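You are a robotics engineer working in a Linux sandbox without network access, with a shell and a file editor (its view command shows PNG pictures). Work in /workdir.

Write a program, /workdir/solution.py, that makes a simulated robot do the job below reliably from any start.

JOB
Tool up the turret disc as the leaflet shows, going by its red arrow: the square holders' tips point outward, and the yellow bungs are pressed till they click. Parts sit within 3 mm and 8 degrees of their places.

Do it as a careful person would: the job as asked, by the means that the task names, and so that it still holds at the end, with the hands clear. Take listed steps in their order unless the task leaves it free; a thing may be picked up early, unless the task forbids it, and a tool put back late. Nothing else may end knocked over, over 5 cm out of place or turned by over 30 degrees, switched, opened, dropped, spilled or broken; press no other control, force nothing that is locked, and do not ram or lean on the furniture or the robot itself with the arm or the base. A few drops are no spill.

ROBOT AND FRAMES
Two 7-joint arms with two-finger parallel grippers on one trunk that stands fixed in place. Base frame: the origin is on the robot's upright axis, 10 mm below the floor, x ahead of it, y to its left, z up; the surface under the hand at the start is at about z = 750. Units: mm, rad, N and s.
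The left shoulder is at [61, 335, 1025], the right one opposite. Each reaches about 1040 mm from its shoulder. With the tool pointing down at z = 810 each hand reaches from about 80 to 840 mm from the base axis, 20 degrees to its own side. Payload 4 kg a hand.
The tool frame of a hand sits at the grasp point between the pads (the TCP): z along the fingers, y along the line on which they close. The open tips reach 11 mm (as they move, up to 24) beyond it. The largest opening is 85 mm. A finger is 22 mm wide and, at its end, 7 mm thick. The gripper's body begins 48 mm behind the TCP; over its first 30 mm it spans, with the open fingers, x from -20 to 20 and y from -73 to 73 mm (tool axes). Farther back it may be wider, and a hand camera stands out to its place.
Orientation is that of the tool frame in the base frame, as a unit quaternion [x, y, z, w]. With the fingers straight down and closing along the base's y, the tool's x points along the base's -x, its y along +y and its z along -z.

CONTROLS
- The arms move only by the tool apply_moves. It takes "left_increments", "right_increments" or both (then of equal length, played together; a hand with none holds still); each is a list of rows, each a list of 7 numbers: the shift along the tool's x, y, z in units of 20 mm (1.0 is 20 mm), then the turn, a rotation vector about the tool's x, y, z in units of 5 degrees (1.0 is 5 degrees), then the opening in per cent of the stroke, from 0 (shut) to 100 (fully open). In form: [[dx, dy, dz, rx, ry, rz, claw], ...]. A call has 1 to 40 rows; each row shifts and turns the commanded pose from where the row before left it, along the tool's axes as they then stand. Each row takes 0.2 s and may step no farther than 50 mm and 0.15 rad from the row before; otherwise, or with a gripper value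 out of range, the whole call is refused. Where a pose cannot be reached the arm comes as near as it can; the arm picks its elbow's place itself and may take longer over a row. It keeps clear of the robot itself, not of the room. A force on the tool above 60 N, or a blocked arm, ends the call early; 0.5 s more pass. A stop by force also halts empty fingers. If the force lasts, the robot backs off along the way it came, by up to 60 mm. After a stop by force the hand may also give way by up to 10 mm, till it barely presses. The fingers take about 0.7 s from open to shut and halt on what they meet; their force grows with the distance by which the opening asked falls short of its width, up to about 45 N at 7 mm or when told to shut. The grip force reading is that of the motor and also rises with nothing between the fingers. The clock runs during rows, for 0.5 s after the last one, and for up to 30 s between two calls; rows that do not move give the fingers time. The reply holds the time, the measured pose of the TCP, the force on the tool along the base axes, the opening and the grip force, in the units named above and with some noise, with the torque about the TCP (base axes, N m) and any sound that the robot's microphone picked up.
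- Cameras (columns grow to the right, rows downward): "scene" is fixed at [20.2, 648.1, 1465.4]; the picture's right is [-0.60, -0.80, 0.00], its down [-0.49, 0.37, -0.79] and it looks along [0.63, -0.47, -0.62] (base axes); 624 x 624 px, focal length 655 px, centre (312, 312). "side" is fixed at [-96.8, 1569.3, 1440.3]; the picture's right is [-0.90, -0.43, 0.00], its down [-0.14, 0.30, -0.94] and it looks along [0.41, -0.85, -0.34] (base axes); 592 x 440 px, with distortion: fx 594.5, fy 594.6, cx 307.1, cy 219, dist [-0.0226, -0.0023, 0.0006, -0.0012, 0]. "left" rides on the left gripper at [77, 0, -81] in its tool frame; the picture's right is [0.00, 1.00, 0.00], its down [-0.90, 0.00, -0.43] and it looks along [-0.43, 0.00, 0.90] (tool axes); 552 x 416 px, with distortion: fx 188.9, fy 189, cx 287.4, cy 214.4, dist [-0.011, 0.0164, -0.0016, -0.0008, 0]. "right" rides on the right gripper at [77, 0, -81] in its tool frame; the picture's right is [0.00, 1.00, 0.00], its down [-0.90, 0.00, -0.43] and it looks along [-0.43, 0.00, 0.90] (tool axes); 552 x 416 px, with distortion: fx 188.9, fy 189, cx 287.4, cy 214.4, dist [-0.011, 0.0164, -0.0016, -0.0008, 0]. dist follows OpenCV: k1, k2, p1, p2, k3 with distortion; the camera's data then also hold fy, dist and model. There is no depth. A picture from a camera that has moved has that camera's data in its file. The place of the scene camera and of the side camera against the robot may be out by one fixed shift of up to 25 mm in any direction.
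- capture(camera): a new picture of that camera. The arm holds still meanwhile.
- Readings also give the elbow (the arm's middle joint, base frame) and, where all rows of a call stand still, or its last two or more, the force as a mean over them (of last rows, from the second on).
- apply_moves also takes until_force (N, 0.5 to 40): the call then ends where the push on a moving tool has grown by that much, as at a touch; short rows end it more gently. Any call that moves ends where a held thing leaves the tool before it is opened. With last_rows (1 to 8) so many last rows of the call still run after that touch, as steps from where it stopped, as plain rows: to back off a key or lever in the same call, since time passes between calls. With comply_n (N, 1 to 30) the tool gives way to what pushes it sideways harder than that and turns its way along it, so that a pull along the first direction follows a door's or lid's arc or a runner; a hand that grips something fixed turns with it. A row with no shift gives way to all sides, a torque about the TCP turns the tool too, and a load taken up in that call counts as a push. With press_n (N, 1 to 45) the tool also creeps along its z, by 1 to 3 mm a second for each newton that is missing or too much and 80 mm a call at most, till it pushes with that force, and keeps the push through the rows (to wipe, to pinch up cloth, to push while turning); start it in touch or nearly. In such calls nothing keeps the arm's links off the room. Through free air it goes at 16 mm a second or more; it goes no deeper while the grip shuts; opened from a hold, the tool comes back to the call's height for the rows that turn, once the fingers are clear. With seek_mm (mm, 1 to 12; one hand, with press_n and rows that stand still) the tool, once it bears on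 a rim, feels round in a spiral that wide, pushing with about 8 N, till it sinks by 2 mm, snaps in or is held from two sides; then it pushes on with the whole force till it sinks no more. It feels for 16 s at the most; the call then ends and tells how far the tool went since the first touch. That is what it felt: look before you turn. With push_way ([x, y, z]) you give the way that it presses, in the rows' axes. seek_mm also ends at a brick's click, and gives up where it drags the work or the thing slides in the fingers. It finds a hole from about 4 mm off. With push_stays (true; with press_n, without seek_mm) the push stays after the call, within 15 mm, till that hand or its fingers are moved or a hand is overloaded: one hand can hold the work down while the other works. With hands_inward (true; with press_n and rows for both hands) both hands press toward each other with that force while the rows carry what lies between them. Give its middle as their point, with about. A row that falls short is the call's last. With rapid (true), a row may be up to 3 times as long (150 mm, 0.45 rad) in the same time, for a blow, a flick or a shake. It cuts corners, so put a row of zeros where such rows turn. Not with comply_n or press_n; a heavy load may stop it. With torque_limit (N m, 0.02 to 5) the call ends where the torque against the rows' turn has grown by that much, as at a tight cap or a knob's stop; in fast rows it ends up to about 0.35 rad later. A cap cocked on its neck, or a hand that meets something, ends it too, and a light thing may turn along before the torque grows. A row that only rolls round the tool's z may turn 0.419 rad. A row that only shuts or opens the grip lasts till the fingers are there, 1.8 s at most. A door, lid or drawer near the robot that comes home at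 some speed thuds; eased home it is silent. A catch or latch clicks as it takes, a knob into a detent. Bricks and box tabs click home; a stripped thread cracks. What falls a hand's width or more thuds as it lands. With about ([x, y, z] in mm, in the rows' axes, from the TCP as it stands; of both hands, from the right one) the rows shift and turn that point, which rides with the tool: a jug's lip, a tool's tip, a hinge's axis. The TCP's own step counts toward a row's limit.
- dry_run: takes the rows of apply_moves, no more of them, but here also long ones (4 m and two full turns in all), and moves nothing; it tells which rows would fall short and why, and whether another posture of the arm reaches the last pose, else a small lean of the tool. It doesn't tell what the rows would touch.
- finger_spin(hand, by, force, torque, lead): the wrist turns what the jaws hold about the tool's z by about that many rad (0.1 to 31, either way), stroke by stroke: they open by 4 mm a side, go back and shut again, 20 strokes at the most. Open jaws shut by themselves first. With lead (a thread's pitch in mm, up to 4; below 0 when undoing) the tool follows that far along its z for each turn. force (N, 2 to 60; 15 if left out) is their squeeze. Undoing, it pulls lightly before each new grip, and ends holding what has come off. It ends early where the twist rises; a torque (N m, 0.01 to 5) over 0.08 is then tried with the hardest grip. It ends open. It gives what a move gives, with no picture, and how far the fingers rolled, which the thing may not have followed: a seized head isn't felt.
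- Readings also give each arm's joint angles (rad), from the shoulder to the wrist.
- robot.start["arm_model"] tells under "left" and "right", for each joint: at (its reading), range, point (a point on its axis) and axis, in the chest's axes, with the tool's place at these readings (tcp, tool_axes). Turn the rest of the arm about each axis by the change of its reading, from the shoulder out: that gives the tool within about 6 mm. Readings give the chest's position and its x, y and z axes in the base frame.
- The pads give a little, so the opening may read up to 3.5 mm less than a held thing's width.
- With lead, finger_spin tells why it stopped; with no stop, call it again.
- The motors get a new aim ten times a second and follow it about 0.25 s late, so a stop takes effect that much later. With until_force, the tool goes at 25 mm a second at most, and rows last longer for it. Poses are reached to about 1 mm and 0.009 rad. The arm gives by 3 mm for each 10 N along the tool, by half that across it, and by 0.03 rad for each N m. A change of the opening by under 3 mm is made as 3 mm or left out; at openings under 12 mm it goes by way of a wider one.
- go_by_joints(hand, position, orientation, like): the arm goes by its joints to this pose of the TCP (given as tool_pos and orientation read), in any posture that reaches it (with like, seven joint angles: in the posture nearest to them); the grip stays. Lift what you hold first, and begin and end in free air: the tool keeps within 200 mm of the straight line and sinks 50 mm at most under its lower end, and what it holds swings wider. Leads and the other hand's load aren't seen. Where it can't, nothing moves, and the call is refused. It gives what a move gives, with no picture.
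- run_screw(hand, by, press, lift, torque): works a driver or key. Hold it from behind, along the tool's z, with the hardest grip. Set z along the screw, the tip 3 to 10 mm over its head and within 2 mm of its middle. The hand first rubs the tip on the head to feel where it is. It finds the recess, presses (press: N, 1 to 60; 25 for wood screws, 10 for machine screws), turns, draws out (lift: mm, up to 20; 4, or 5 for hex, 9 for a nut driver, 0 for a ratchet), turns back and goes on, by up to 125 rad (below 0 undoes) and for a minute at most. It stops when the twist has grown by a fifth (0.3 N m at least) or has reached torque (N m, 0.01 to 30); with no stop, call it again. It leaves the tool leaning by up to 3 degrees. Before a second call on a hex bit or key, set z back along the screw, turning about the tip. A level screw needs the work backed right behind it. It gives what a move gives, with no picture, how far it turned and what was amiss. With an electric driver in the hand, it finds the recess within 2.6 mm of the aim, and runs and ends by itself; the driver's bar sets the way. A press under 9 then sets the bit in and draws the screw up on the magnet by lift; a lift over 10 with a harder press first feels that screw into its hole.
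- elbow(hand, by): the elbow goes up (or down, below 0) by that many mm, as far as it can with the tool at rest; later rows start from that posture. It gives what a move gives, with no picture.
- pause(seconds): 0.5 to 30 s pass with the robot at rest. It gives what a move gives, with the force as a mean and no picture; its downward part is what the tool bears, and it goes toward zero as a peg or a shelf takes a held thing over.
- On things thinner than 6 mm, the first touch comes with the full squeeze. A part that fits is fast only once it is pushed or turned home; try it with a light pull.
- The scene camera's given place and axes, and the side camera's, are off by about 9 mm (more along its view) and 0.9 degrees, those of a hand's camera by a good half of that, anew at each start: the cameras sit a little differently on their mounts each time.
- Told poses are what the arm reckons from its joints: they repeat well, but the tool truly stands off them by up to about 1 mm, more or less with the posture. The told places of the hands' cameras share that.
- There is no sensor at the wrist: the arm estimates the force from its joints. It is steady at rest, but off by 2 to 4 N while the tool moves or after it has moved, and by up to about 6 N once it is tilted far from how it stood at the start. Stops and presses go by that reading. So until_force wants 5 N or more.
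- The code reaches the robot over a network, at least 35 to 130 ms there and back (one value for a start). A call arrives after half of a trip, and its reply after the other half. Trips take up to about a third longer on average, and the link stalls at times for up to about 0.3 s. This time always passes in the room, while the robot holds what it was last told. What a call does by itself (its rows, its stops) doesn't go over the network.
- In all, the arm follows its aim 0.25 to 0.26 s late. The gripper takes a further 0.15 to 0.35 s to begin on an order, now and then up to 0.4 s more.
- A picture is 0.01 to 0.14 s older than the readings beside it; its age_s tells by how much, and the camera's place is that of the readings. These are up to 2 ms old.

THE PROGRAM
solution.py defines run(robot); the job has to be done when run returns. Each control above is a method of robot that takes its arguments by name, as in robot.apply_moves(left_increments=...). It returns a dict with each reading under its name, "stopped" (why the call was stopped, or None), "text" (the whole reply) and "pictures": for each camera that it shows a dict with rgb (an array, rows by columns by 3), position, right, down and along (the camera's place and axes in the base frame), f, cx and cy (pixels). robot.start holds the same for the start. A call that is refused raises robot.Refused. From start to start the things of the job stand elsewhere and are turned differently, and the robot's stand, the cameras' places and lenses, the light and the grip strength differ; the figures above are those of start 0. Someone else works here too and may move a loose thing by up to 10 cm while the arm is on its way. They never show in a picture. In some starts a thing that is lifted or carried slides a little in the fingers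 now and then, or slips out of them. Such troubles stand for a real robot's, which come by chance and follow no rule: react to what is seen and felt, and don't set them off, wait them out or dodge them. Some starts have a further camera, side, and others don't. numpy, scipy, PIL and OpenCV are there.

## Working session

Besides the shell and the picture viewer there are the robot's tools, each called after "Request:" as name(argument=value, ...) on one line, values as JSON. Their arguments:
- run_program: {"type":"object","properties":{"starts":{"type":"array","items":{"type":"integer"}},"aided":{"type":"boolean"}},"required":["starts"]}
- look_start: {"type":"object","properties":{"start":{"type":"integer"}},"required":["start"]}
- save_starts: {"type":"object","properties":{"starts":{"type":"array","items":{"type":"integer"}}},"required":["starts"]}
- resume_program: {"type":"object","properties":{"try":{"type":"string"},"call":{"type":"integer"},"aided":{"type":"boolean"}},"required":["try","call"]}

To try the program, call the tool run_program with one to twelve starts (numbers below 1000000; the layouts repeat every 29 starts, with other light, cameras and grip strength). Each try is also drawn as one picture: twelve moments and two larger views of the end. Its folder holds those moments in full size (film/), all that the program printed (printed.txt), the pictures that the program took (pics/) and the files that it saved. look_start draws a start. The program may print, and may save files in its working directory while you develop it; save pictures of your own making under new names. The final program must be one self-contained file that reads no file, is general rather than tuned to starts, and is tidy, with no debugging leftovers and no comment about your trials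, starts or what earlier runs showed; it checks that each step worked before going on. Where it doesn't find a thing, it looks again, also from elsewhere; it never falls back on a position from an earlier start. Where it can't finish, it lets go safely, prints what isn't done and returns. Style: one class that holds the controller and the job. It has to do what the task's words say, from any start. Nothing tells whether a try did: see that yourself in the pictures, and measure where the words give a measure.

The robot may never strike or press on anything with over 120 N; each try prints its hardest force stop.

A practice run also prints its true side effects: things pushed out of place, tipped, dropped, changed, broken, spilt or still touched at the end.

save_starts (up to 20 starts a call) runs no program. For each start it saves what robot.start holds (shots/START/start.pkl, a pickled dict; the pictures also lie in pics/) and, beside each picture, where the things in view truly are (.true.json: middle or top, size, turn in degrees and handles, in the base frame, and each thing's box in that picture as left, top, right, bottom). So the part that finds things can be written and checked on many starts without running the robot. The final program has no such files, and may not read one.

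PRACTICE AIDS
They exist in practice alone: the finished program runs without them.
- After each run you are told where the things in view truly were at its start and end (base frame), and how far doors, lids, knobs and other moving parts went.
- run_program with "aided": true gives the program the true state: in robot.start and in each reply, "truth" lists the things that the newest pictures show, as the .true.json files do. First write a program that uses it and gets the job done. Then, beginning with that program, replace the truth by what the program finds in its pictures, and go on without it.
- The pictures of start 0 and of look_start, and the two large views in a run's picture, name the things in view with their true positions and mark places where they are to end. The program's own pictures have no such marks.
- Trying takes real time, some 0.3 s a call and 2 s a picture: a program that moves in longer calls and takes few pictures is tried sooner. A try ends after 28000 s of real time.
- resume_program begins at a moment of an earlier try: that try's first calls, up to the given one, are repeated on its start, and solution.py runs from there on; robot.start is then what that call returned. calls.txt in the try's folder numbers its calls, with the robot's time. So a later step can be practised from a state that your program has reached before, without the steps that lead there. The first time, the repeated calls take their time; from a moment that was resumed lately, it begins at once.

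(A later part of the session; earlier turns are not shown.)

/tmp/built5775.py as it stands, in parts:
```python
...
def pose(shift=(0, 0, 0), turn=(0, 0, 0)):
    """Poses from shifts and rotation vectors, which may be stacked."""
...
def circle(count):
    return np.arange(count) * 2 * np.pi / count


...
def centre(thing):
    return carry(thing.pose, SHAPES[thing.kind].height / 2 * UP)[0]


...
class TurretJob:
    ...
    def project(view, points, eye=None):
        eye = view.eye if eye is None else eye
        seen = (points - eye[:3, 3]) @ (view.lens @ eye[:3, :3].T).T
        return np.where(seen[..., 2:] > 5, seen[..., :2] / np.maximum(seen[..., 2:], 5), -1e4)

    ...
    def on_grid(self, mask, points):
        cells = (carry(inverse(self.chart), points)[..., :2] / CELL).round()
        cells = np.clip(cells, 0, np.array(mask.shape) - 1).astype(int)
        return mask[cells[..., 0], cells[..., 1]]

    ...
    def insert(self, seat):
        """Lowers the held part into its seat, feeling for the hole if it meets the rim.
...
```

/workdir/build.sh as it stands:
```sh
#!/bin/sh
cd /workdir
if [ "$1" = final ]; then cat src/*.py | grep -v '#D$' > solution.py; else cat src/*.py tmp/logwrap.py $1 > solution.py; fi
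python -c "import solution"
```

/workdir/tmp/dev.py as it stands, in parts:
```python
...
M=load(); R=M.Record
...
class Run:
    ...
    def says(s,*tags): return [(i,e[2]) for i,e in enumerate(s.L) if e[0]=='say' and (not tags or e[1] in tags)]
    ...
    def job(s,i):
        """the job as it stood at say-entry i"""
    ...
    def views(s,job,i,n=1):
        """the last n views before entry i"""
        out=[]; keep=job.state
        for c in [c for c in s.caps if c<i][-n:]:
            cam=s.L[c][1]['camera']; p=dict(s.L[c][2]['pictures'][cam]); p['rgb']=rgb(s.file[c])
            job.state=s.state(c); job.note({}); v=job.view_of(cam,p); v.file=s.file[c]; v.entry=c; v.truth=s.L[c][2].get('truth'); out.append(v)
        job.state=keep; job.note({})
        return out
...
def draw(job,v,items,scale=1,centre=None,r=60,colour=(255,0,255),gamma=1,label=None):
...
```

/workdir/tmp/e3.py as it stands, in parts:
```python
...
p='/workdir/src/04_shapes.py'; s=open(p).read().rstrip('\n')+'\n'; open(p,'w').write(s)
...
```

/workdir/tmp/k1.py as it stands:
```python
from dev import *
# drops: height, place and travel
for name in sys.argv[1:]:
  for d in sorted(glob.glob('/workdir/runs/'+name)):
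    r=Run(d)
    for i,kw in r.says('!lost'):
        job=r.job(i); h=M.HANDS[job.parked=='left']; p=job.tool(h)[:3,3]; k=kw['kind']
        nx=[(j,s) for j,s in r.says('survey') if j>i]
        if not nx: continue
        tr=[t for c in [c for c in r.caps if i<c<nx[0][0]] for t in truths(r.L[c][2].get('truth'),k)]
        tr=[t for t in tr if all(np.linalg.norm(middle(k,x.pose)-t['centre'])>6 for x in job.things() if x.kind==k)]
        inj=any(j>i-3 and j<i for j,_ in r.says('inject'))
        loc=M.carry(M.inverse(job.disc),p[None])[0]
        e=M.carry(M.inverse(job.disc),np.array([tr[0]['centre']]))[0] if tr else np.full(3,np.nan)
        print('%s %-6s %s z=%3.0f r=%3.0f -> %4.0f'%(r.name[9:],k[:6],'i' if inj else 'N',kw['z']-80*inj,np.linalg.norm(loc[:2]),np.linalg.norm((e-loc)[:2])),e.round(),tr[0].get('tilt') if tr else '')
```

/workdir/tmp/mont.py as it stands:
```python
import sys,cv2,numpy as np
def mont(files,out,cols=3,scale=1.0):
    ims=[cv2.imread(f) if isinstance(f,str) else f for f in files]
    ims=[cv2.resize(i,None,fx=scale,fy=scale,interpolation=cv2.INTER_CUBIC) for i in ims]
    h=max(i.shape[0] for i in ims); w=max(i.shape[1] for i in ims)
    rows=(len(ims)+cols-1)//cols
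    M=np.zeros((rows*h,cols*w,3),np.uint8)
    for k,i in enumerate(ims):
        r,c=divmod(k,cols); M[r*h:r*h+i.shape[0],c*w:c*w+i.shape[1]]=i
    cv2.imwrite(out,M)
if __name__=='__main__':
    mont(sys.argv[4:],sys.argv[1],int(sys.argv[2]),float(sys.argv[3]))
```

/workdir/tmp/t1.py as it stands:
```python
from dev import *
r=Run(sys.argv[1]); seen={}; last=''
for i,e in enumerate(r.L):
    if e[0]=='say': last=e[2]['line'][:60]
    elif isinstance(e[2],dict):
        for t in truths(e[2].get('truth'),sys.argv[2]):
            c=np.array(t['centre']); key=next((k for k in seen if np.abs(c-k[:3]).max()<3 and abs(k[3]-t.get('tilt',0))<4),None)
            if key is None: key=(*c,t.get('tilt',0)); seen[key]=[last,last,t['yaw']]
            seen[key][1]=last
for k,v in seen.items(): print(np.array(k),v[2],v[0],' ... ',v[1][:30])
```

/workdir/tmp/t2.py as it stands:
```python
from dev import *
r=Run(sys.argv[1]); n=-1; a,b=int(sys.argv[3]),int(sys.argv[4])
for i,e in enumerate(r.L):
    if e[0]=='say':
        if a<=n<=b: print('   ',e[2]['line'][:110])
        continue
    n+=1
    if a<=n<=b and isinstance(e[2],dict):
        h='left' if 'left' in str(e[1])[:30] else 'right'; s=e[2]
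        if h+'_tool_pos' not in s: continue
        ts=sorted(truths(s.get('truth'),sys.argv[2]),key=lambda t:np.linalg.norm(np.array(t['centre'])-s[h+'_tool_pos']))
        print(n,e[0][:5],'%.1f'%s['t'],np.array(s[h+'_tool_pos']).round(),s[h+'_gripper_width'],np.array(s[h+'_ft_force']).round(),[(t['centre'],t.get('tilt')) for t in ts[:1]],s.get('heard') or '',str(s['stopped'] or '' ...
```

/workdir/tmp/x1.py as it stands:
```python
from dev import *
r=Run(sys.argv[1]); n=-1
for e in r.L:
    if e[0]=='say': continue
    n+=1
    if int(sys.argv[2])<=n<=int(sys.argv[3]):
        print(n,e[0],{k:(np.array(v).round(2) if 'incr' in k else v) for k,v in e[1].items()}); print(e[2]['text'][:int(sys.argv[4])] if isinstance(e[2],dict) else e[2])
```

Request:
run_program(starts=[41,49,56,79,80,81,82,83], aided=true)

```text
start 41: the program ran to its end; ended at 2633 s after 1160 calls; force stops 0; side effects: none; picture: runs/024_start41/film.png
truly, at the start (base frame, mm): roughing holder middle [435.0, 180.0, 776.0], turned -72.0 degrees; finishing holder middle [514.0, 30.0, 776.0], turned -176.0 degrees; round holder middle [488.0, 352.0, 777.0], turned -53.0 degrees; reducing sleeve middle [569.0, -230.0, 764.0], turned 26.0 degrees; coated drill middle [799.0, -181.0, 802.0], turned -75.0 degrees; round holder middle [742.0, 261.0, 785.0], turned -85.0 degrees; reducing sleeve middle [506.0, -238.0, 764.0], turned 142.0 degrees; countersink middle [841.0, -86.0, 784.0], turned 117.0 degrees; round holder middle [637.0, 150.0, 777.0], turned -161.0 degrees; reducing sleeve middle [558.0, -140.0, 764.0], turned 102.0 degrees; reamer middle [827.0, -287.0, 807.0], turned -75.0 degrees; station bung middle [728.0, -217.0, 761.0], turned 170.0 degrees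; station bung middle [548.0, -289.0, 761.0], turned -168.0 degrees; station bung middle [575.0, -414.0, 761.0], turned -52.0 degrees; short nylon block middle [521.0, 184.0, 766.0], turned -81.0 degrees; long nylon block middle [742.0, 261.0, 766.0], turned -85.0 degrees
truly, at the end (base frame, mm): roughing holder middle [565.0, -62.0, 812.0], turned -171.0 degrees; finishing holder middle [746.0, -32.0, 812.0], turned 10.0 degrees; round holder middle [642.0, 32.0, 813.0], turned -72.0 degrees; reducing sleeve middle [609.0, -112.0, 836.0], turned 31.0 degrees; coated drill middle [608.0, -112.0, 867.0], turned -24.0 degrees; round holder middle [609.0, -112.0, 813.0], turned -112.0 degrees; reducing sleeve middle [721.0, -93.0, 836.0], turned 151.0 degrees; countersink middle [721.0, -93.0, 854.0], turned 16.0 degrees; round holder middle [721.0, -93.0, 813.0], turned -143.0 degrees; reducing sleeve middle [642.0, 32.0, 836.0], turned 100.0 degrees; reamer middle [642.0, 32.0, 872.0], turned -37.0 degrees; station bung middle [701.0, 18.0, 818.0], turned 116.0 degrees; station bung middle [590.0, 0.0, 817.0], turned -122.0 degrees; station bung middle [669.0, -126.0, 817.0], turned -22.0 degrees
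!lost t=170 c72 kind=bung width=0.000 z=182.57
!lost t=321 c140 kind=bung width=0.000 z=183.19
!lost t=438 c199 kind=bung width=0.000 z=48.07
!seek t=692 c304 kind=bung off=1.4 0.4 8.4 clicked=False stop=): it sank and be
!lost t=752 c329 kind=red holder width=0.000 z=81.01
!lost t=1086 c474 kind=drill width=0.000 z=45.69
!lost t=1191 c523 kind=drill width=0.000 z=190.35
!lost t=1289 c571 kind=drill width=0.000 z=108.02
!lost t=1381 c618 kind=drill width=0.000 z=109.37
!lost t=1484 c667 kind=drill width=0.000 z=220.87
!lost t=1589 c715 kind=countersink width=0.000 z=220.79
!shove t=1667 c754 kind=countersink cost=0.87 length=32
!shove t=1717 c769 kind=countersink cost=-0.45 length=64
!lost t=1793 c793 kind=countersink width=0.000 z=111.93
!lost t=1938 c859 kind=countersink width=0.000 z=113.19
!lost t=2038 c908 kind=countersink width=0.000 z=165.06
!lost t=2139 c957 kind=countersink width=0.000 z=181.45
!lost t=2305 c1024 kind=countersink width=0.000 z=150.22
!lost t=2404 c1070 kind=countersink width=0.000 z=222.18
!wide t=2560 c1133 kind=reamer old=0.19 new=0.58
!end t=2633 c1160

start 49: the program ran to its end; ended at 946 s after 408 calls; force stops 0; side effects: none; picture: runs/024_start49/film.png
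truly, at the start (base frame, mm): roughing holder middle [500.0, 318.0, 782.0], turned -178.0 degrees; finishing holder middle [630.0, 216.0, 774.0], turned 65.0 degrees; round holder middle [728.0, 420.0, 783.0], turned -87.0 degrees; reducing sleeve middle [584.0, -161.0, 762.0], turned -71.0 degrees; coated drill middle [727.0, -168.0, 799.0], turned -109.0 degrees; round holder middle [823.0, 265.0, 775.0], turned -146.0 degrees; reducing sleeve middle [794.0, -331.0, 762.0], turned -53.0 degrees; countersink middle [749.0, -107.0, 782.0], turned 75.0 degrees; round holder middle [725.0, 193.0, 775.0], turned 18.0 degrees; reducing sleeve middle [486.0, -327.0, 762.0], turned 121.0 degrees; reamer middle [691.0, -272.0, 805.0], turned -109.0 degrees; station bung middle [527.0, -76.0, 758.0], turned 55.0 degrees; station bung middle [508.0, -268.0, 758.0], turned -75.0 degrees; station bung middle [560.0, -269.0, 758.0], turned 93.0 degrees; drill block middle [709.0, -220.0, 760.0], turned -109.0 degrees; short nylon block middle [513.0, 283.0, 764.0], turned -88.0 degrees
truly, at the end (base frame, mm): roughing holder middle [571.0, 56.0, 810.0], turned 180.0 degrees; finishing holder middle [754.0, 54.0, 810.0], turned -1.0 degrees; round holder middle [606.0, -1.0, 811.0], turned -141.0 degrees; reducing sleeve middle [606.0, -1.0, 834.0], turned -62.0 degrees; coated drill middle [606.0, 0.0, 864.0], turned -94.0 degrees; round holder middle [719.0, -2.0, 811.0], turned 142.0 degrees; reducing sleeve middle [719.0, -2.0, 834.0], turned -30.0 degrees; countersink middle [719.0, -2.0, 852.0], turned 85.0 degrees; round holder middle [663.0, 135.0, 811.0], turned -34.0 degrees; reducing sleeve middle [663.0, 136.0, 834.0], turned 154.0 degrees; reamer middle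 [663.0, 136.0, 870.0], turned -65.0 degrees; station bung middle [662.0, -25.0, 814.0], turned 0.0 degrees; station bung middle [606.0, 112.0, 814.0], turned -58.0 degrees; station bung middle [720.0, 111.0, 814.0], turned -177.0 degrees; short nylon block middle [513.0, 284.0, 764.0], turned -87.0 degrees
!lost t=389 c179 kind=sleeve width=0.000 z=212.17
!lost t=629 c280 kind=sleeve width=0.000 z=182.57
!end t=946 c408

start 56: the program ran to its end; ended at 1866 s after 719 calls; force stops 0; side effects: none; picture: runs/024_start56/film.png
truly, at the start (base frame, mm): roughing holder middle [537.0, 302.0, 772.0], turned 152.0 degrees; finishing holder middle [546.0, 60.0, 772.0], turned -121.0 degrees; round holder middle [710.0, 301.0, 773.0], turned 145.0 degrees; reducing sleeve middle [559.0, -84.0, 760.0], turned -64.0 degrees; coated drill middle [743.0, -235.0, 798.0], turned -88.0 degrees; round holder middle [699.0, 206.0, 773.0], turned 94.0 degrees; reducing sleeve middle [623.0, -111.0, 760.0], turned -173.0 degrees; countersink middle [602.0, -161.0, 780.0], turned 94.0 degrees; round holder middle [717.0, 107.0, 773.0], turned -130.0 degrees; reducing sleeve middle [654.0, -178.0, 760.0], turned -145.0 degrees; reamer middle [746.0, -345.0, 803.0], turned -88.0 degrees; station bung middle [626.0, -274.0, 757.0], turned -148.0 degrees; station bung middle [567.0, -335.0, 757.0], turned -168.0 degrees; station bung middle [655.0, -403.0, 757.0], turned -89.0 degrees; short nylon block middle [629.0, 204.0, 762.0], turned -89.0 degrees; drill block middle [745.0, -290.0, 758.0], turned -88.0 degrees
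truly, at the end (base frame, mm): roughing holder middle [637.0, -46.0, 808.0], turned -179.0 degrees; finishing holder middle [820.0, -43.0, 808.0], turned 1.0 degrees; round holder middle [672.0, -102.0, 809.0], turned 102.0 degrees; reducing sleeve middle [673.0, -102.0, 832.0], turned -70.0 degrees; coated drill middle [673.0, -102.0, 863.0], turned -100.0 degrees; round holder middle [727.0, 35.0, 809.0], turned 69.0 degrees; reducing sleeve middle [727.0, 35.0, 832.0], turned 130.0 degrees; countersink middle [715.0, 11.0, 824.0], turned 171.0 degrees; round holder middle [785.0, -101.0, 809.0], turned -135.0 degrees; reducing sleeve middle [785.0, -101.0, 832.0], turned -148.0 degrees; reamer middle [727.0, 35.0, 868.0], turned -64.0 degrees; station bung middle [670.0, 11.0, 813.0], turned 168.0 degrees; station bung middle [729.0, -125.0, 813.0], turned -77.0 degrees; station bung middle [784.0, 13.0, 813.0], turned -11.0 degrees
!lost t=544 c222 kind=drill width=0.000 z=213.09
!lost t=704 c290 kind=drill width=0.000 z=137.69
!lost t=822 c343 kind=drill width=0.000 z=56.40
!lost t=934 c391 kind=drill width=0.000 z=147.84
!lost t=1103 c461 kind=countersink width=0.000 z=198.34
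Not done: the countersink of station 4 is not in place.
!end t=1866 c719

start 79: the program ran to its end; ended at 2981 s after 1155 calls; force stops 0; side effects: tu countersink on the floor; picture: runs/024_start79/film.png
truly, at the start (base frame, mm): roughing holder middle [586.0, 162.0, 772.0], turned 176.0 degrees; finishing holder middle [534.0, 243.0, 764.0], turned 126.0 degrees; round holder middle [628.0, 251.0, 765.0], turned -94.0 degrees; reducing sleeve middle [547.0, -186.0, 752.0], turned -172.0 degrees; coated drill middle [697.0, -257.0, 790.0], turned -116.0 degrees; round holder middle [664.0, 178.0, 765.0], turned -89.0 degrees; reducing sleeve middle [610.0, -438.0, 752.0], turned -120.0 degrees; countersink middle [791.0, -261.0, 772.0], turned 174.0 degrees; round holder middle [784.0, 38.0, 765.0], turned -87.0 degrees; reducing sleeve middle [775.0, -194.0, 752.0], turned -7.0 degrees; reamer middle [649.0, -356.0, 795.0], turned -116.0 degrees; station bung middle [495.0, -231.0, 749.0], turned -73.0 degrees; station bung middle [557.0, -261.0, 749.0], turned -6.0 degrees; station bung middle [585.0, -520.0, 749.0], turned -117.0 degrees; short nylon block middle [595.0, 126.0, 754.0], turned -94.0 degrees; drill block middle [673.0, -307.0, 750.0], turned -116.0 degrees
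truly, at the end (base frame, mm): roughing holder middle [587.0, -71.0, 800.0], turned -178.0 degrees; finishing holder middle [770.0, -65.0, 800.0], turned 1.0 degrees; round holder middle [737.0, -123.0, 801.0], turned 29.0 degrees; reducing sleeve middle [624.0, -127.0, 824.0], turned -174.0 degrees; coated drill middle [624.0, -127.0, 855.0], turned -106.0 degrees; round holder middle [624.0, -127.0, 801.0], turned -112.0 degrees; reducing sleeve middle [675.0, 11.0, 824.0], turned 177.0 degrees; countersink middle [380.0, -455.0, 5.0], turned 81.0 degrees; round holder middle [676.0, 12.0, 801.0], turned 93.0 degrees; reducing sleeve middle [737.0, -122.0, 824.0], turned 35.0 degrees; reamer middle [675.0, 11.0, 860.0], turned -60.0 degrees; station bung middle [620.0, -13.0, 806.0], turned -123.0 degrees; station bung middle [733.0, -10.0, 805.0], turned 69.0 degrees; station bung middle [681.0, -148.0, 805.0], turned -10.0 degrees
!joints t=0 c0 
!lost t=293 c119 kind=blue holder width=0.000 z=161.36
!lost t=460 c194 kind=round holder width=0.000 z=155.39
!lost t=594 c254 kind=round holder width=0.000 z=188.95
!lost t=918 c373 kind=sleeve width=0.000 z=145.94
!lost t=1180 c490 kind=countersink width=0.000 z=148.68
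!lost t=1345 c560 kind=countersink width=0.000 z=196.75
!shove t=1704 c691 kind=countersink cost=0.49 length=48
!lost t=1864 c753 kind=countersink width=0.000 z=123.44
!wide t=1978 c802 kind=countersink old=0.31 new=0.35
!width t=1983 c804 width=0.000 want=21.80
!lost t=2035 c824 kind=countersink width=0.000 z=105.43
!lost t=2669 c1046 kind=reamer width=0.000 z=199.73
Not done: the countersink of station 4 is not in place.
!end t=2981 c1155

start 80: the program ran to its end; ended at 2367 s after 944 calls; force stops 0; side effects: tu countersink on the floor; picture: runs/024_start80/film.png
truly, at the start (base frame, mm): roughing holder middle [342.0, 462.0, 760.0], turned 148.0 degrees; finishing holder middle [396.0, 366.0, 760.0], turned 8.0 degrees; round holder middle [481.0, 709.0, 761.0], turned 180.0 degrees; reducing sleeve middle [419.0, 254.0, 748.0], turned 28.0 degrees; coated drill middle [610.0, 76.0, 785.0], turned -76.0 degrees; round holder middle [537.0, 521.0, 761.0], turned 86.0 degrees; reducing sleeve middle [813.0, 94.0, 748.0], turned 43.0 degrees; countersink middle [425.0, 139.0, 768.0], turned 62.0 degrees; round holder middle [623.0, 519.0, 769.0], turned -83.0 degrees; reducing sleeve middle [695.0, 218.0, 748.0], turned 59.0 degrees; reamer middle [636.0, -31.0, 791.0], turned -76.0 degrees; station bung middle [432.0, 20.0, 744.0], turned -18.0 degrees; station bung middle [466.0, -62.0, 744.0], turned 110.0 degrees; station bung middle [537.0, -108.0, 744.0], turned -25.0 degrees; short nylon block middle [436.0, 499.0, 750.0], turned -77.0 degrees; long nylon block middle [615.0, 588.0, 750.0], turned -83.0 degrees
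truly, at the end (base frame, mm): roughing holder middle [495.0, 256.0, 796.0], turned -168.0 degrees; finishing holder middle [673.0, 298.0, 796.0], turned 13.0 degrees; round holder middle [542.0, 209.0, 797.0], turned 107.0 degrees; reducing sleeve middle [542.0, 209.0, 820.0], turned 26.0 degrees; coated drill middle [541.0, 209.0, 850.0], turned -132.0 degrees; round holder middle [652.0, 235.0, 797.0], turned 6.0 degrees; reducing sleeve middle [566.0, 355.0, 820.0], turned 61.0 degrees; countersink middle [296.0, 109.0, 0.0], turned -53.0 degrees; round holder middle [566.0, 355.0, 797.0], turned -97.0 degrees; reducing sleeve middle [653.0, 235.0, 820.0], turned 76.0 degrees; reamer middle [566.0, 355.0, 856.0], turned 115.0 degrees; station bung middle [516.0, 319.0, 800.0], turned -109.0 degrees; station bung middle [627.0, 345.0, 800.0], turned -155.0 degrees; station bung middle [602.0, 199.0, 800.0], turned 3.0 degrees; short nylon block middle [436.0, 499.0, 750.0], turned -77.0 degrees; long nylon block middle [615.0, 588.0, 750.0], turned -83.0 degrees
!lost t=171 c73 kind=bung width=0.000 z=178.57
!cross t=256 c111 hand=left miss=332.73 stop=None odd=True
!wide t=420 c175 kind=bung old=0.20 new=0.59
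!unsure t=731 c301 kind=red holder score=0.13 match=0.76 shift=0.0 -0.0 0.1 home=False
!unsure t=818 c336 kind=round holder score=0.45 match=0.80 shift=0.1 -0.1 -0.5 home=False
!lost t=948 c393 kind=sleeve width=0.000 z=193.44
!lost t=1043 c440 kind=sleeve width=0.000 z=212.21
!lost t=1138 c487 kind=drill width=0.000 z=212.56
!lost t=1236 c534 kind=drill width=0.000 z=190.12
!lost t=2031 c823 kind=reamer width=0.000 z=184.73
!unsure t=2286 c916 kind=reamer score=0.16 match=0.65 shift=-0.0 -0.0 -0.5 home=False
Not done: the countersink of station 4 is not in place.
!end t=2367 c944

start 81: the program ran to its end; ended at 2622 s after 1115 calls; force stops 0; side effects: tu round1 on the floor; picture: runs/024_start81/film.png
truly, at the start (base frame, mm): roughing holder middle [453.0, 377.0, 776.0], turned -178.0 degrees; finishing holder middle [384.0, 456.0, 768.0], turned -80.0 degrees; round holder middle [562.0, 555.0, 769.0], turned -30.0 degrees; reducing sleeve middle [535.0, -179.0, 756.0], turned 69.0 degrees; coated drill middle [710.0, 32.0, 794.0], turned -77.0 degrees; round holder middle [712.0, 416.0, 777.0], turned -90.0 degrees; reducing sleeve middle [630.0, 14.0, 756.0], turned -63.0 degrees; countersink middle [483.0, -140.0, 776.0], turned -89.0 degrees; round holder middle [589.0, 350.0, 769.0], turned 104.0 degrees; reducing sleeve middle [476.0, 158.0, 756.0], turned -165.0 degrees; reamer middle [735.0, -75.0, 799.0], turned -77.0 degrees; station bung middle [557.0, -2.0, 752.0], turned -82.0 degrees; station bung middle [514.0, -60.0, 752.0], turned -147.0 degrees; station bung middle [579.0, -118.0, 752.0], turned -145.0 degrees; short nylon block middle [466.0, 342.0, 758.0], turned -88.0 degrees; drill block middle [722.0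, -21.0, 754.0], turned -77.0 degrees
truly, at the end (base frame, mm): roughing holder middle [523.0, 176.0, 804.0], turned -170.0 degrees; finishing holder middle [703.0, 210.0, 804.0], turned 11.0 degrees; round holder middle [680.0, 148.0, 805.0], turned -126.0 degrees; reducing sleeve middle [680.0, 148.0, 828.0], turned 95.0 degrees; coated drill middle [569.0, 127.0, 859.0], turned -70.0 degrees; round holder middle [111.0, -631.0, 17.0], turned -125.0 degrees; reducing sleeve middle [569.0, 127.0, 828.0], turned -60.0 degrees; countersink middle [680.0, 148.0, 846.0], turned -167.0 degrees; round holder middle [568.0, 127.0, 805.0], turned 38.0 degrees; reducing sleeve middle [476.0, 158.0, 756.0], turned -165.0 degrees; reamer middle [735.0, -75.0, 799.0], turned -77.0 degrees; station bung middle [628.0, 115.0, 809.0], turned -128.0 degrees; station bung middle [659.0, 260.0, 809.0], turned -50.0 degrees; station bung middle [547.0, 238.0, 809.0], turned -144.0 degrees; short nylon block middle [436.0, 343.0, 758.0], turned -63.0 degrees
!lost t=225 c104 kind=bung width=0.000 z=139.08
!lost t=352 c167 kind=blue holder width=0.000 z=151.68
!lost t=496 c238 kind=round holder width=0.000 z=182.41
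!lost t=841 c382 kind=round holder width=0.000 z=170.89
!lost t=1158 c521 kind=round holder width=0.000 z=187.53
!lost t=2390 c1024 kind=countersink width=0.000 z=175.43
Not done: the round holder of station 7 is not in place.
Not done: the sleeve of station 7 is not in place.
Not done: the reamer of station 7 is not in place.
!end t=2622 c1115

start 82: the program ran to its end; ended at 1201 s after 489 calls; force stops 0; side effects: none; picture: runs/024_start82/film.png
truly, at the start (base frame, mm): roughing holder middle [464.0, 349.0, 770.0], turned 119.0 degrees; finishing holder middle [531.0, 181.0, 770.0], turned 168.0 degrees; round holder middle [607.0, 456.0, 771.0], turned -170.0 degrees; reducing sleeve middle [536.0, -36.0, 758.0], turned 133.0 degrees; coated drill middle [826.0, -115.0, 796.0], turned -114.0 degrees; round holder middle [634.0, 324.0, 771.0], turned 4.0 degrees; reducing sleeve middle [538.0, 101.0, 758.0], turned -117.0 degrees; countersink middle [829.0, 26.0, 778.0], turned -48.0 degrees; round holder middle [659.0, 211.0, 771.0], turned 113.0 degrees; reducing sleeve middle [671.0, -233.0, 758.0], turned -49.0 degrees; reamer middle [780.0, -215.0, 801.0], turned -114.0 degrees; station bung middle [610.0, -85.0, 755.0], turned -3.0 degrees; station bung middle [604.0, -213.0, 755.0], turned -125.0 degrees; station bung middle [524.0, -177.0, 755.0], turned -55.0 degrees; short nylon block middle [547.0, 325.0, 760.0], turned -84.0 degrees; drill block middle [803.0, -165.0, 756.0], turned -114.0 degrees
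truly, at the end (base frame, mm): roughing holder middle [574.0, 77.0, 806.0], turned -175.0 degrees; finishing holder middle [756.0, 94.0, 806.0], turned 5.0 degrees; round holder middle [657.0, 165.0, 807.0], turned 126.0 degrees; reducing sleeve middle [614.0, 24.0, 830.0], turned 147.0 degrees; coated drill middle [614.0, 24.0, 861.0], turned -98.0 degrees; round holder middle [614.0, 24.0, 807.0], turned -30.0 degrees; reducing sleeve middle [657.0, 165.0, 830.0], turned -102.0 degrees; countersink middle [727.0, 34.0, 848.0], turned -58.0 degrees; round holder middle [727.0, 35.0, 807.0], turned 126.0 degrees; reducing sleeve middle [727.0, 34.0, 830.0], turned -23.0 degrees; reamer middle [657.0, 165.0, 866.0], turned -90.0 degrees; station bung middle [716.0, 147.0, 811.0], turned 25.0 degrees; station bung middle [603.0, 136.0, 811.0], turned -103.0 degrees; station bung middle [673.0, 6.0, 811.0], turned -31.0 degrees; short nylon block middle [545.0, 324.0, 760.0], turned -83.0 degrees
!lost t=258 c118 kind=blue holder width=0.000 z=182.51
!shove t=337 c156 kind=blue holder cost=0.064 length=32
!lost t=478 c202 kind=blue holder width=0.000 z=129.31
!unsure t=655 c275 kind=blue holder score=0.69 match=0.79 shift=0.1 -0.0 0.5 home=False
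!slid t=738 c305 kind=round holder shift=0.5 -5.4
!unsure t=753 c312 kind=round holder score=0.43 match=0.77 shift=0.2 -0.0 -0.6 home=False
!lost t=792 c326 kind=round holder width=24.80 z=36.23
!end t=1201 c489

start 83: the program ran to its end; ended at 3109 s after 1312 calls; force stops 0; side effects: tu round0 on the floor; picture: runs/024_start83/film.png
truly, at the start (base frame, mm): roughing holder middle [603.0, 321.0, 770.0], turned -75.0 degrees; finishing holder middle [473.0, 311.0, 778.0], turned 160.0 degrees; round holder middle [667.0, 464.0, 779.0], turned -82.0 degrees; reducing sleeve middle [487.0, 206.0, 758.0], turned 144.0 degrees; coated drill middle [733.0, -47.0, 796.0], turned -95.0 degrees; round holder middle [821.0, 354.0, 771.0], turned 48.0 degrees; reducing sleeve middle [774.0, -292.0, 758.0], turned -57.0 degrees; countersink middle [504.0, -190.0, 778.0], turned 173.0 degrees; round holder middle [756.0, 329.0, 771.0], turned 165.0 degrees; reducing sleeve middle [530.0, -297.0, 758.0], turned -76.0 degrees; reamer middle [723.0, -157.0, 801.0], turned -95.0 degrees; station bung middle [522.0, -43.0, 754.0], turned -43.0 degrees; station bung middle [578.0, -104.0, 754.0], turned -53.0 degrees; station bung middle [595.0, -167.0, 754.0], turned 85.0 degrees; short nylon block middle [496.0, 340.0, 760.0], turned -110.0 degrees; long nylon block middle [676.0, 395.0, 760.0], turned -82.0 degrees
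truly, at the end (base frame, mm): roughing holder middle [551.0, 102.0, 806.0], turned -174.0 degrees; finishing holder middle [733.0, 122.0, 806.0], turned 6.0 degrees; round holder middle [97.0, 334.0, 31.0], turned 31.0 degrees; reducing sleeve middle [592.0, 49.0, 830.0], turned 133.0 degrees; coated drill middle [592.0, 50.0, 861.0], turned -118.0 degrees; round holder middle [705.0, 62.0, 807.0], turned 44.0 degrees; reducing sleeve middle [705.0, 62.0, 830.0], turned -22.0 degrees; countersink middle [705.0, 62.0, 848.0], turned -168.0 degrees; round holder middle [592.0, 50.0, 807.0], turned 128.0 degrees; reducing sleeve middle [530.0, -297.0, 758.0], turned -76.0 degrees; reamer middle [723.0, -156.0, 801.0], turned -95.0 degrees; station bung middle [651.0, 32.0, 811.0], turned -33.0 degrees; station bung middle [692.0, 174.0, 811.0], turned -15.0 degrees; station bung middle [580.0, 162.0, 810.0], turned -8.0 degrees; short nylon block middle [451.0, 369.0, 760.0], turned -129.0 degrees; long nylon block middle [676.0, 395.0, 760.0], turned -82.0 degrees
!lost t=196 c88 kind=bung width=0.000 z=182.14
!lost t=330 c152 kind=bung width=0.000 z=160.34
!lost t=542 c239 kind=blue holder width=0.000 z=139.49
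!lost t=791 c342 kind=red holder width=0.000 z=177.39
!lost t=891 c390 kind=red holder width=0.000 z=110.23
!slid t=1042 c454 kind=red holder shift=-0.2 -3.0
!lost t=1080 c470 kind=round holder width=0.000 z=166.52
!lost t=1753 c749 kind=round holder width=0.000 z=188.00
!lost t=2754 c1167 kind=drill width=0.000 z=188.82
!lost t=2899 c1227 kind=drill width=0.000 z=182.24
Not done: the round holder of station 7 is not in place.
Not done: the sleeve of station 7 is not in place.
Not done: the reamer of station 7 is not in place.
!end t=3109 c1312
```

```bash
cd /workdir && ./build.sh final; python tmp/k1.py '024_*' | awk '$0~/-7[0-9][0-9]\.|nan| N /'; python tmp/t1.py 024_start80 countersink | cut -c1-150;  python tmp/t1.py 024_start81 "short block" | cut -c1-150; python tmp/t1.py 024_start83 "short block" | cut -c1-150; sed -n 4,22p runs/024_start80/notes.txt | cut -c1-140
```

```text
41 bung   i z=103 r= 80 ->  nan [nan nan nan] 
41 bung   N z= 48 r=217 ->   48 [149. 144. -53.] 117
41 red ho N z= 81 r=129 ->   73 [ 167. -113.  -48.] 90
41 drill  N z= 46 r=194 ->    4 [-120.  156.  -11.] 0
56 drill  N z= 56 r=261 ->    7 [111. 237. -59.] 90
79 round  i z=109 r= 69 ->  nan [nan nan nan] 
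79 counte i z= 25 r=367 ->  155 [ 310.  377. -796.] 84
81 round  i z=102 r= 80 ->  885 [ 646.  716. -788.] 90
81 round  i z=108 r= 50 ->  919 [ 646.  716. -788.] 90
82 round  N z= 36 r=271 ->   31 [ -24. -257.  -47.] 90
83 round  i z= 87 r= 91 ->  537 [ 517. -279. -776.] 180
83 round  i z=108 r= 93 ->  664 [ 517. -279. -776.] 180
[425. 139. 768.   0.] 62.0   ...  grip t=1224 c528 width=11.50 w
[203. 112.  54.  78.] 60.0 grip t=1224 c528 width=11.50 want=11.50  ...  grip t=1224 c528 width=11.50 w
[282. 127.   0.  84.] 157.0 grip t=1224 c528 width=11.50 want=11.50  ...  grip t=1224 c528 width=11.50 w
[296. 109.   0.  84.] -53.0 grip t=1224 c528 width=11.50 want=11.50  ...  tips t=2357 c942 kind=red hold
[466. 342. 758.   0.] -88.0   ...  grip t=829 c376 width=35.80 wa
[436. 343. 758.   0.] -63.0 grip t=829 c376 width=35.80 want=35.20  ...  tips t=2613 c1113 kind=red hol
[496. 340. 760.   0.] -110.0   ...  grip t=778 c336 width=36.00 wa
[451. 369. 760.   0.] -129.0 grip t=778 c336 width=36.00 want=36.00  ...  tips t=3100 c1310 kind=red hol
plan t=128 c63 kind=bung station=3 hand=left cost=0.81 tilts=0.0 0.0 0.0 0.0
sight t=153 c65 kind=bung score=0.83 match=0.78 shift=0.6 -0.3
grip t=158 c67 width=16.10 want=15.60
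inject t=171 c73 
!lost t=171 c73 kind=bung width=0.000 z=178.57
survey t=215 c101 views=13 fixed=5 loose=13 wanted=2
inspect t=248 c110 views=4 loose=1 kind=bung score=0.92 match=0.67 merit=1.59 tilt=116.88
!cross t=256 c111 hand=left miss=332.73 stop=None odd=True
inspect t=271 c119 views=4 loose=1 kind=red holder score=0.092 match=0.23 merit=0.32 tilt=17.85
plan t=271 c119 kind=bung station=3 hand=left cost=0.81 tilts=0.0 0.0 0.0 0.0
sight t=282 c121 kind=bung score=0.85 match=0.81 shift=0.8 -0.8
grip t=287 c123 width=16.10 want=15.60
hold t=294 c126 kind=bung score=0.48 match=0.55 shift=-0.2 -0.3 turn=-0.000
taker t=294 c126 kind=station score=0.82 match=0.68 shift=0.2 -0.1
in t=298 c128 off=-0.0 -0.3 6.9 clicked=False
seated t=312 c135 kind=bung score=0.81 match=0.73 shift=0.1 0.0 -0.3 home=True
plan t=312 c135 kind=bung station=6 hand=left cost=0.78 tilts=0.0 0.0 7.5 7.5
sight t=316 c137 kind=bung score=0.74 match=0.66 shift=0.7 -0.9
grip t=320 c139 width=15.60 want=15.60
```

```bash
cd /workdir && python tmp/t2.py 024_start80 countersink 524 535 | cut -c1-150; python tmp/t2.py 024_start80 drill 528 535 | cut -c1-150;  python tmp/t2.py 024_start81 "short block" 372 382 | cut -c1-150; python tmp/t2.py 024_start83 "short block" 332 342 | cut -c1-150; python tmp/x1.py 024_start80 111 111 3000 | grep "reach\|left_tool\|left_joint\|left_elb"; python tmp/x1.py 024_start80 108 109 3000 | grep "reach\|left_tool\|left_joint\|left_elb"
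```

```text
    inspect t=1210 c524 views=4 loose=1 kind=drill score=0.70 match=0.63 merit=1.33 tilt=90.00
    plan t=1210 c524 kind=drill station=2 hand=left cost=3.20 tilts=90.0 0.0 45.0 45.0
525 apply 1219.6 [532.  46. 787.] 22.8 [ 2. -1. -0.] [([425.0, 139.0, 768.0], 0)]  
    sight t=1220 c526 kind=drill score=0.69 match=0.69 shift=-0.1 0.1
527 apply 1222.0 [532.  47. 758.] 22.8 [ 2. -1. -1.] [([425.0, 139.0, 768.0], 0)]  
528 apply 1224.0 [531.  47. 758.] 11.5 [ 1. -1. -0.] [([425.0, 139.0, 768.0], 0)]  
    grip t=1224 c528 width=11.50 want=11.50
529 apply 1225.6 [532.  47. 785.] 11.5 [ 2.  0. -1.] [([425.0, 139.0, 768.0], 0)]  
530 apply 1228.1 [482. 124. 876.] 11.5 [ 3.  0. -0.] [([425.0, 139.0, 768.0], 0)]  
531 apply 1229.7 [446. 165. 876.] 19.6 [ 2. -1.  0.] [([203.0, 112.0, 54.0], 78)] thud, thud 
532 apply 1230.9 [446. 165. 875.] 22.3 [ 2. -1.  0.] [([282.0, 127.0, 0.0], 84)]  
533 apply 1233.7 [447. 166. 955.] 22.3 [ 3. -0. -1.] [([296.0, 109.0, 0.0], 84)]  
534 apply 1235.9 [447. 166. 955.] 0.0 [ 3. -0. -1.] [([296.0, 109.0, 0.0], 84)]  
    inject t=1236 c534 
    !lost t=1236 c534 kind=drill width=0.000 z=190.12
535 pause 1240.5 [ 364. -588.  998.] 0.0 [-1.  1. -1.] [([296.0, 109.0, 0.0], 84)]  
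528 apply 1224.0 [531.  47. 758.] 11.5 [ 1. -1. -0.] [([542.0, 87.0, 736.0], 90)]  
    grip t=1224 c528 width=11.50 want=11.50
529 apply 1225.6 [532.  47. 785.] 11.5 [ 2.  0. -1.] [([542.0, 88.0, 763.0], 90)]  
530 apply 1228.1 [482. 124. 876.] 11.5 [ 3.  0. -0.] [([482.0, 165.0, 854.0], 88)]  
531 apply 1229.7 [446. 165. 876.] 19.6 [ 2. -1.  0.] [([427.0, 150.0, 737.0], 90)] thud, thud 
532 apply 1230.9 [446. 165. 875.] 22.3 [ 2. -1.  0.] [([427.0, 150.0, 737.0], 90)]  
533 apply 1233.7 [447. 166. 955.] 22.3 [ 3. -0. -1.] [([427.0, 150.0, 737.0], 90)]  
534 apply 1235.9 [447. 166. 955.] 0.0 [ 3. -0. -1.] [([427.0, 150.0, 737.0], 90)]  
    inject t=1236 c534 
    !lost t=1236 c534 kind=drill width=0.000 z=190.12
535 pause 1240.5 [ 364. -588.  998.] 0.0 [-1.  1. -1.] [([427.0, 150.0, 737.0], 90)]  
    inspect t=814 c372 views=4 loose=1 kind=round holder score=0.076 match=0.16 merit=0.24 tilt=0.000
    plan t=814 c372 kind=round holder station=2 hand=left cost=0.36 tilts=0.0 0.0 0.0 0.0
373 apply 823.8 [562. 554. 843.] 46.7 [ 0.  1. -1.] [([465.0, 342.0, 758.0], 0)]  
    sight t=824 c374 kind=round holder score=0.60 match=0.71 shift=0.6 0.1
375 apply 826.7 [562. 555. 800.] 46.7 [0. 1. 1.] [([465.0, 342.0, 758.0], 0)]  
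376 apply 828.6 [562. 555. 800.] 35.8 [0. 0. 2.] [([465.0, 342.0, 758.0], 0)]  
    grip t=829 c376 width=35.80 want=35.20
377 apply 830.6 [562. 555. 845.] 35.8 [ 0.  0. -2.] [([465.0, 342.0, 758.0], 0)]  
378 apply 833.2 [564. 420. 891.] 35.8 [-2.  1. -3.] [([465.0, 342.0, 758.0], 0)]  
379 apply 834.7 [565. 361. 892.] 44.5 [ 1. -0.  1.] [([436.0, 343.0, 758.0], 0)] thud 
380 apply 836.4 [565. 361. 892.] 47.4 [ 1. -0.  1.] [([436.0, 343.0, 758.0], 0)]  
381 apply 839.1 [565. 360. 971.] 47.4 [-1.  1. -0.] [([436.0, 343.0, 758.0], 0)]  
382 apply 841.2 [565. 360. 971.] 0.0 [-1.  1. -0.] [([436.0, 343.0, 758.0], 0)]  
    inject t=841 c382 
    !lost t=841 c382 kind=round holder width=0.000 z=170.89
    seated t=766 c332 kind=blue holder score=0.53 match=0.53 shift=-0.1 0.1 0.3 home=True
    plan t=766 c332 kind=red holder station=1 hand=left cost=0.46 tilts=0.0 0.0 0.0 0.0
333 apply 773.4 [601. 333. 841.] 47.2 [1. 1. 1.] [([496.0, 340.0, 760.0], 0)]  
    sight t=773 c334 kind=red holder score=0.44 match=0.76 shift=0.5 -0.2
335 apply 776.1 [601. 332. 801.] 47.2 [-1. -1.  3.] [([496.0, 340.0, 760.0], 0)]  
336 apply 778.1 [601. 332. 802.] 36.0 [-0.  2.  2.] [([496.0, 340.0, 760.0], 0)]  
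    grip t=778 c336 width=36.00 want=36.00
337 apply 779.5 [601. 333. 816.] 36.0 [ 0.  1. -4.] [([496.0, 340.0, 760.0], 0)]  
338 apply 782.9 [581. 218. 884.] 36.0 [ 1.  2. -4.] [([496.0, 340.0, 760.0], 0)]  
339 apply 784.5 [577. 191. 899.] 44.4 [-0.  1.  2.] [([451.0, 369.0, 760.0], 0)]  
340 apply 785.6 [577. 191. 899.] 47.2 [-0.  1.  2.] [([451.0, 369.0, 760.0], 0)]  
341 apply 788.5 [577. 191. 979.] 47.5 [ 1. -0.  0.] [([451.0, 369.0, 760.0], 0)]  
342 apply 790.6 [577. 191. 979.] 0.0 [ 1. -0.  0.] [([451.0, 369.0, 760.0], 0)]  
    inject t=791 c342 
    !lost t=791 c342 kind=red holder width=0.000 z=177.39
left_tool_pos: [70.8, 240.4, 878.2]
left_joint angles: [0.236, 0.468, -0.059, 2.498, -0.309, 0.969, 0.093]
left_elbow: [246.0, 291.1, 1400.1]
left hand out of reach, approached as far as the arm can: row 26 (row 26: the arm would meet the robot's body; short by 4.0 mm and 0.035 rad)
left_tool_pos: [568.1, 139.3, 872.2]
left_joint angles: [0.74, 0.967, -0.082, 1.299, 0.88, 1.436, 0.777]
left_elbow: [319.0, 101.0, 1264.1]
```

```bash
cd /workdir && cat > tmp/x2.py <<'E'
from dev import *
r=Run(sys.argv[1]); n=-1; last=None
for e in r.L:
    if e[0]=='say':
        if e[1]=='inspect' and 0<n-int(sys.argv[2])<12: print('part',M.centre(e[2]['part']),e[2]['part'].score)
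        continue
    n+=1
    if n==int(sys.argv[2]):
        h='left' if 'left_increments' in e[1] else 'right'
        T=M.pose(last[h+'_tool_pos'],M.Rotation.from_quat(last[h+'_orientation']).as_rotvec()); print(T[:3,3],T[:3,2],last[h+'_joint angles'])
        for k,row in enumerate(e[1][h+'_increments']):
            T=T@M.pose(np.array(row[:3])*20,np.radians(np.array(row[3:6])*5))
            if k%3==0: print(k,T[:3,3].round(),T[:3,2])
    if isinstance(e[2],dict) and 'left_tool_pos' in e[2]: last=e[2]
E
python tmp/x2.py 024_start80 111; python - <<'E'
import sys; sys.path.insert(0,'/workdir/tmp')
from dev import *
r=Run('024_start80'); i,kw=r.says('survey')[1]; j=r.job(i); print(j.arm['left'].hand,j.arm['left'].shoulder)
for i,kw in r.says('survey')[:3]: print([(p.kind[:4],M.centre(p).round(),round(getattr(p,'score',0),2),p.sure) for p in kw['loose'] if p.kind=='red holder'])
E
python tmp/t1.py 024_start80 "red holder" | head -3 | cut -c1-160; grep -c "would meet" runs/0[12]*/log.pkl | grep -v ":0"
```

```text
[568.1 139.3 872.2] [ 0.3   0.72 -0.62] [0.74, 0.967, -0.082, 1.299, 0.88, 1.436, 0.777]
0 [545. 153. 867.] [ 0.25  0.72 -0.64]
3 [476. 190. 855.] [ 0.09  0.71 -0.69]
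6 [405. 221. 849.] [-0.07  0.68 -0.73]
9 [335. 245. 846.] [-0.22  0.63 -0.74]
12 [268. 261. 848.] [-0.37  0.55 -0.75]
15 [206. 270. 853.] [-0.51  0.45 -0.74]
18 [151. 270. 861.] [-0.61  0.32 -0.72]
21 [106. 262. 869.] [-0.69  0.16 -0.71]
24 [ 76. 245. 877.] [-0.72 -0.02 -0.69]
27 [ 70. 222. 880.] [-0.69 -0.23 -0.69]
30 [101. 206. 875.] [-0.6  -0.36 -0.72]
33 [140. 200. 870.] [-0.47 -0.49 -0.74]
36 [184. 208. 866.] [-0.31 -0.57 -0.76]
39 [228. 230. 863.] [-0.12 -0.62 -0.78]
part [324.85 466.01 779.96] 0.11616822765207187
309.5 [  60.    329.98 1024.9 ]
[]
[]
[]
[342. 462. 760.   0.] 148.0   ...  sight t=705 c289 kind=red hold
[342. 462. 774.   0.] 148.0 grip t=711 c291 width=36.10 want=36.00  ...  grip t=711 c291 width=36.10 wa
[495. 256. 859.   1.] -167.0 grip t=711 c291 width=36.10 want=36.00  ...  grip t=711 c291 width=36.10 wa
runs/024_start80/log.pkl:2
```

```bash
cd /workdir && grep -n "survey\|red hol" runs/024_start80/notes.txt | cut -c1-120 | head -20; cat > tmp/x3.py <<'E'
from dev import *
r=Run(sys.argv[1]); i,kw=r.says('survey')[int(sys.argv[2])]; job=r.job(i); vs=r.views(job,i,kw['views'])
c=np.array(eval(sys.argv[3]),float); print('on top',job.on_grid(job.top,c[None]))
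ims=[draw(job,v,[],1,None,gamma=0.8) for v in sorted(vs,key=lambda v:np.linalg.norm(v.eye[:3,3]-c))[:4]]
for im,v in zip(ims,sorted(vs,key=lambda v:np.linalg.norm(v.eye[:3,3]-c))):
    cv2.circle(im,tuple(job.project(v,c).astype(int)),45,(255,0,255),1)
    e=job.top&~M.ndimage.binary_erosion(job.top)
    for p in job.project(v,job.grid[e]): 
        if abs(p).max()<2000: cv2.circle(im,tuple(p.astype(int)),0,(0,255,255),1)
mont(ims,'/workdir/tmp/a.png',2,1)
E
python tmp/x3.py 024_start80 0 342,462,760
```

```text
3:survey t=128 c63 views=13 fixed=5 loose=13 wanted=14
9:survey t=215 c101 views=13 fixed=5 loose=13 wanted=2
12:inspect t=271 c119 views=4 loose=1 kind=red holder score=0.092 match=0.23 merit=0.32 tilt=17.85
60:survey t=656 c274 views=13 fixed=5 loose=9 wanted=1
61:inspect t=696 c286 views=4 loose=1 kind=red holder score=0.26 match=0.68 merit=0.94 tilt=0.000
62:plan t=696 c286 kind=red holder station=1 hand=left cost=0.41 tilts=0.0 0.0 0.0 0.0
63:sight t=705 c289 kind=red holder score=0.29 match=0.73 shift=-0.2 -0.2
65:hold t=716 c294 kind=red holder score=0.17 match=0.54 shift=-0.1 0.0 turn=0.000
68:!unsure t=731 c301 kind=red holder score=0.13 match=0.76 shift=0.0 -0.0 0.1 home=False
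69:inspect t=753 c310 views=4 loose=1 kind=red holder score=0.27 match=0.63 merit=0.89 tilt=0.000
111:survey t=991 c421 views=13 fixed=5 loose=4 wanted=1
118:survey t=1086 c468 views=13 fixed=5 loose=4 wanted=1
125:survey t=1182 c515 views=13 fixed=5 loose=3 wanted=1
132:survey t=1281 c562 views=13 fixed=5 loose=3 wanted=2
145:survey t=1506 c647 views=13 fixed=5 loose=2 wanted=1
150:survey t=1670 c711 views=13 fixed=5 loose=2 wanted=1
155:survey t=1862 c776 views=13 fixed=5 loose=2 wanted=1
165:survey t=2077 c851 views=13 fixed=5 loose=2 wanted=2
180:tips t=2357 c942 kind=red holder score=0.35 match=0.57 turn=0.0 0.0 -0.6
on top [ True]
```

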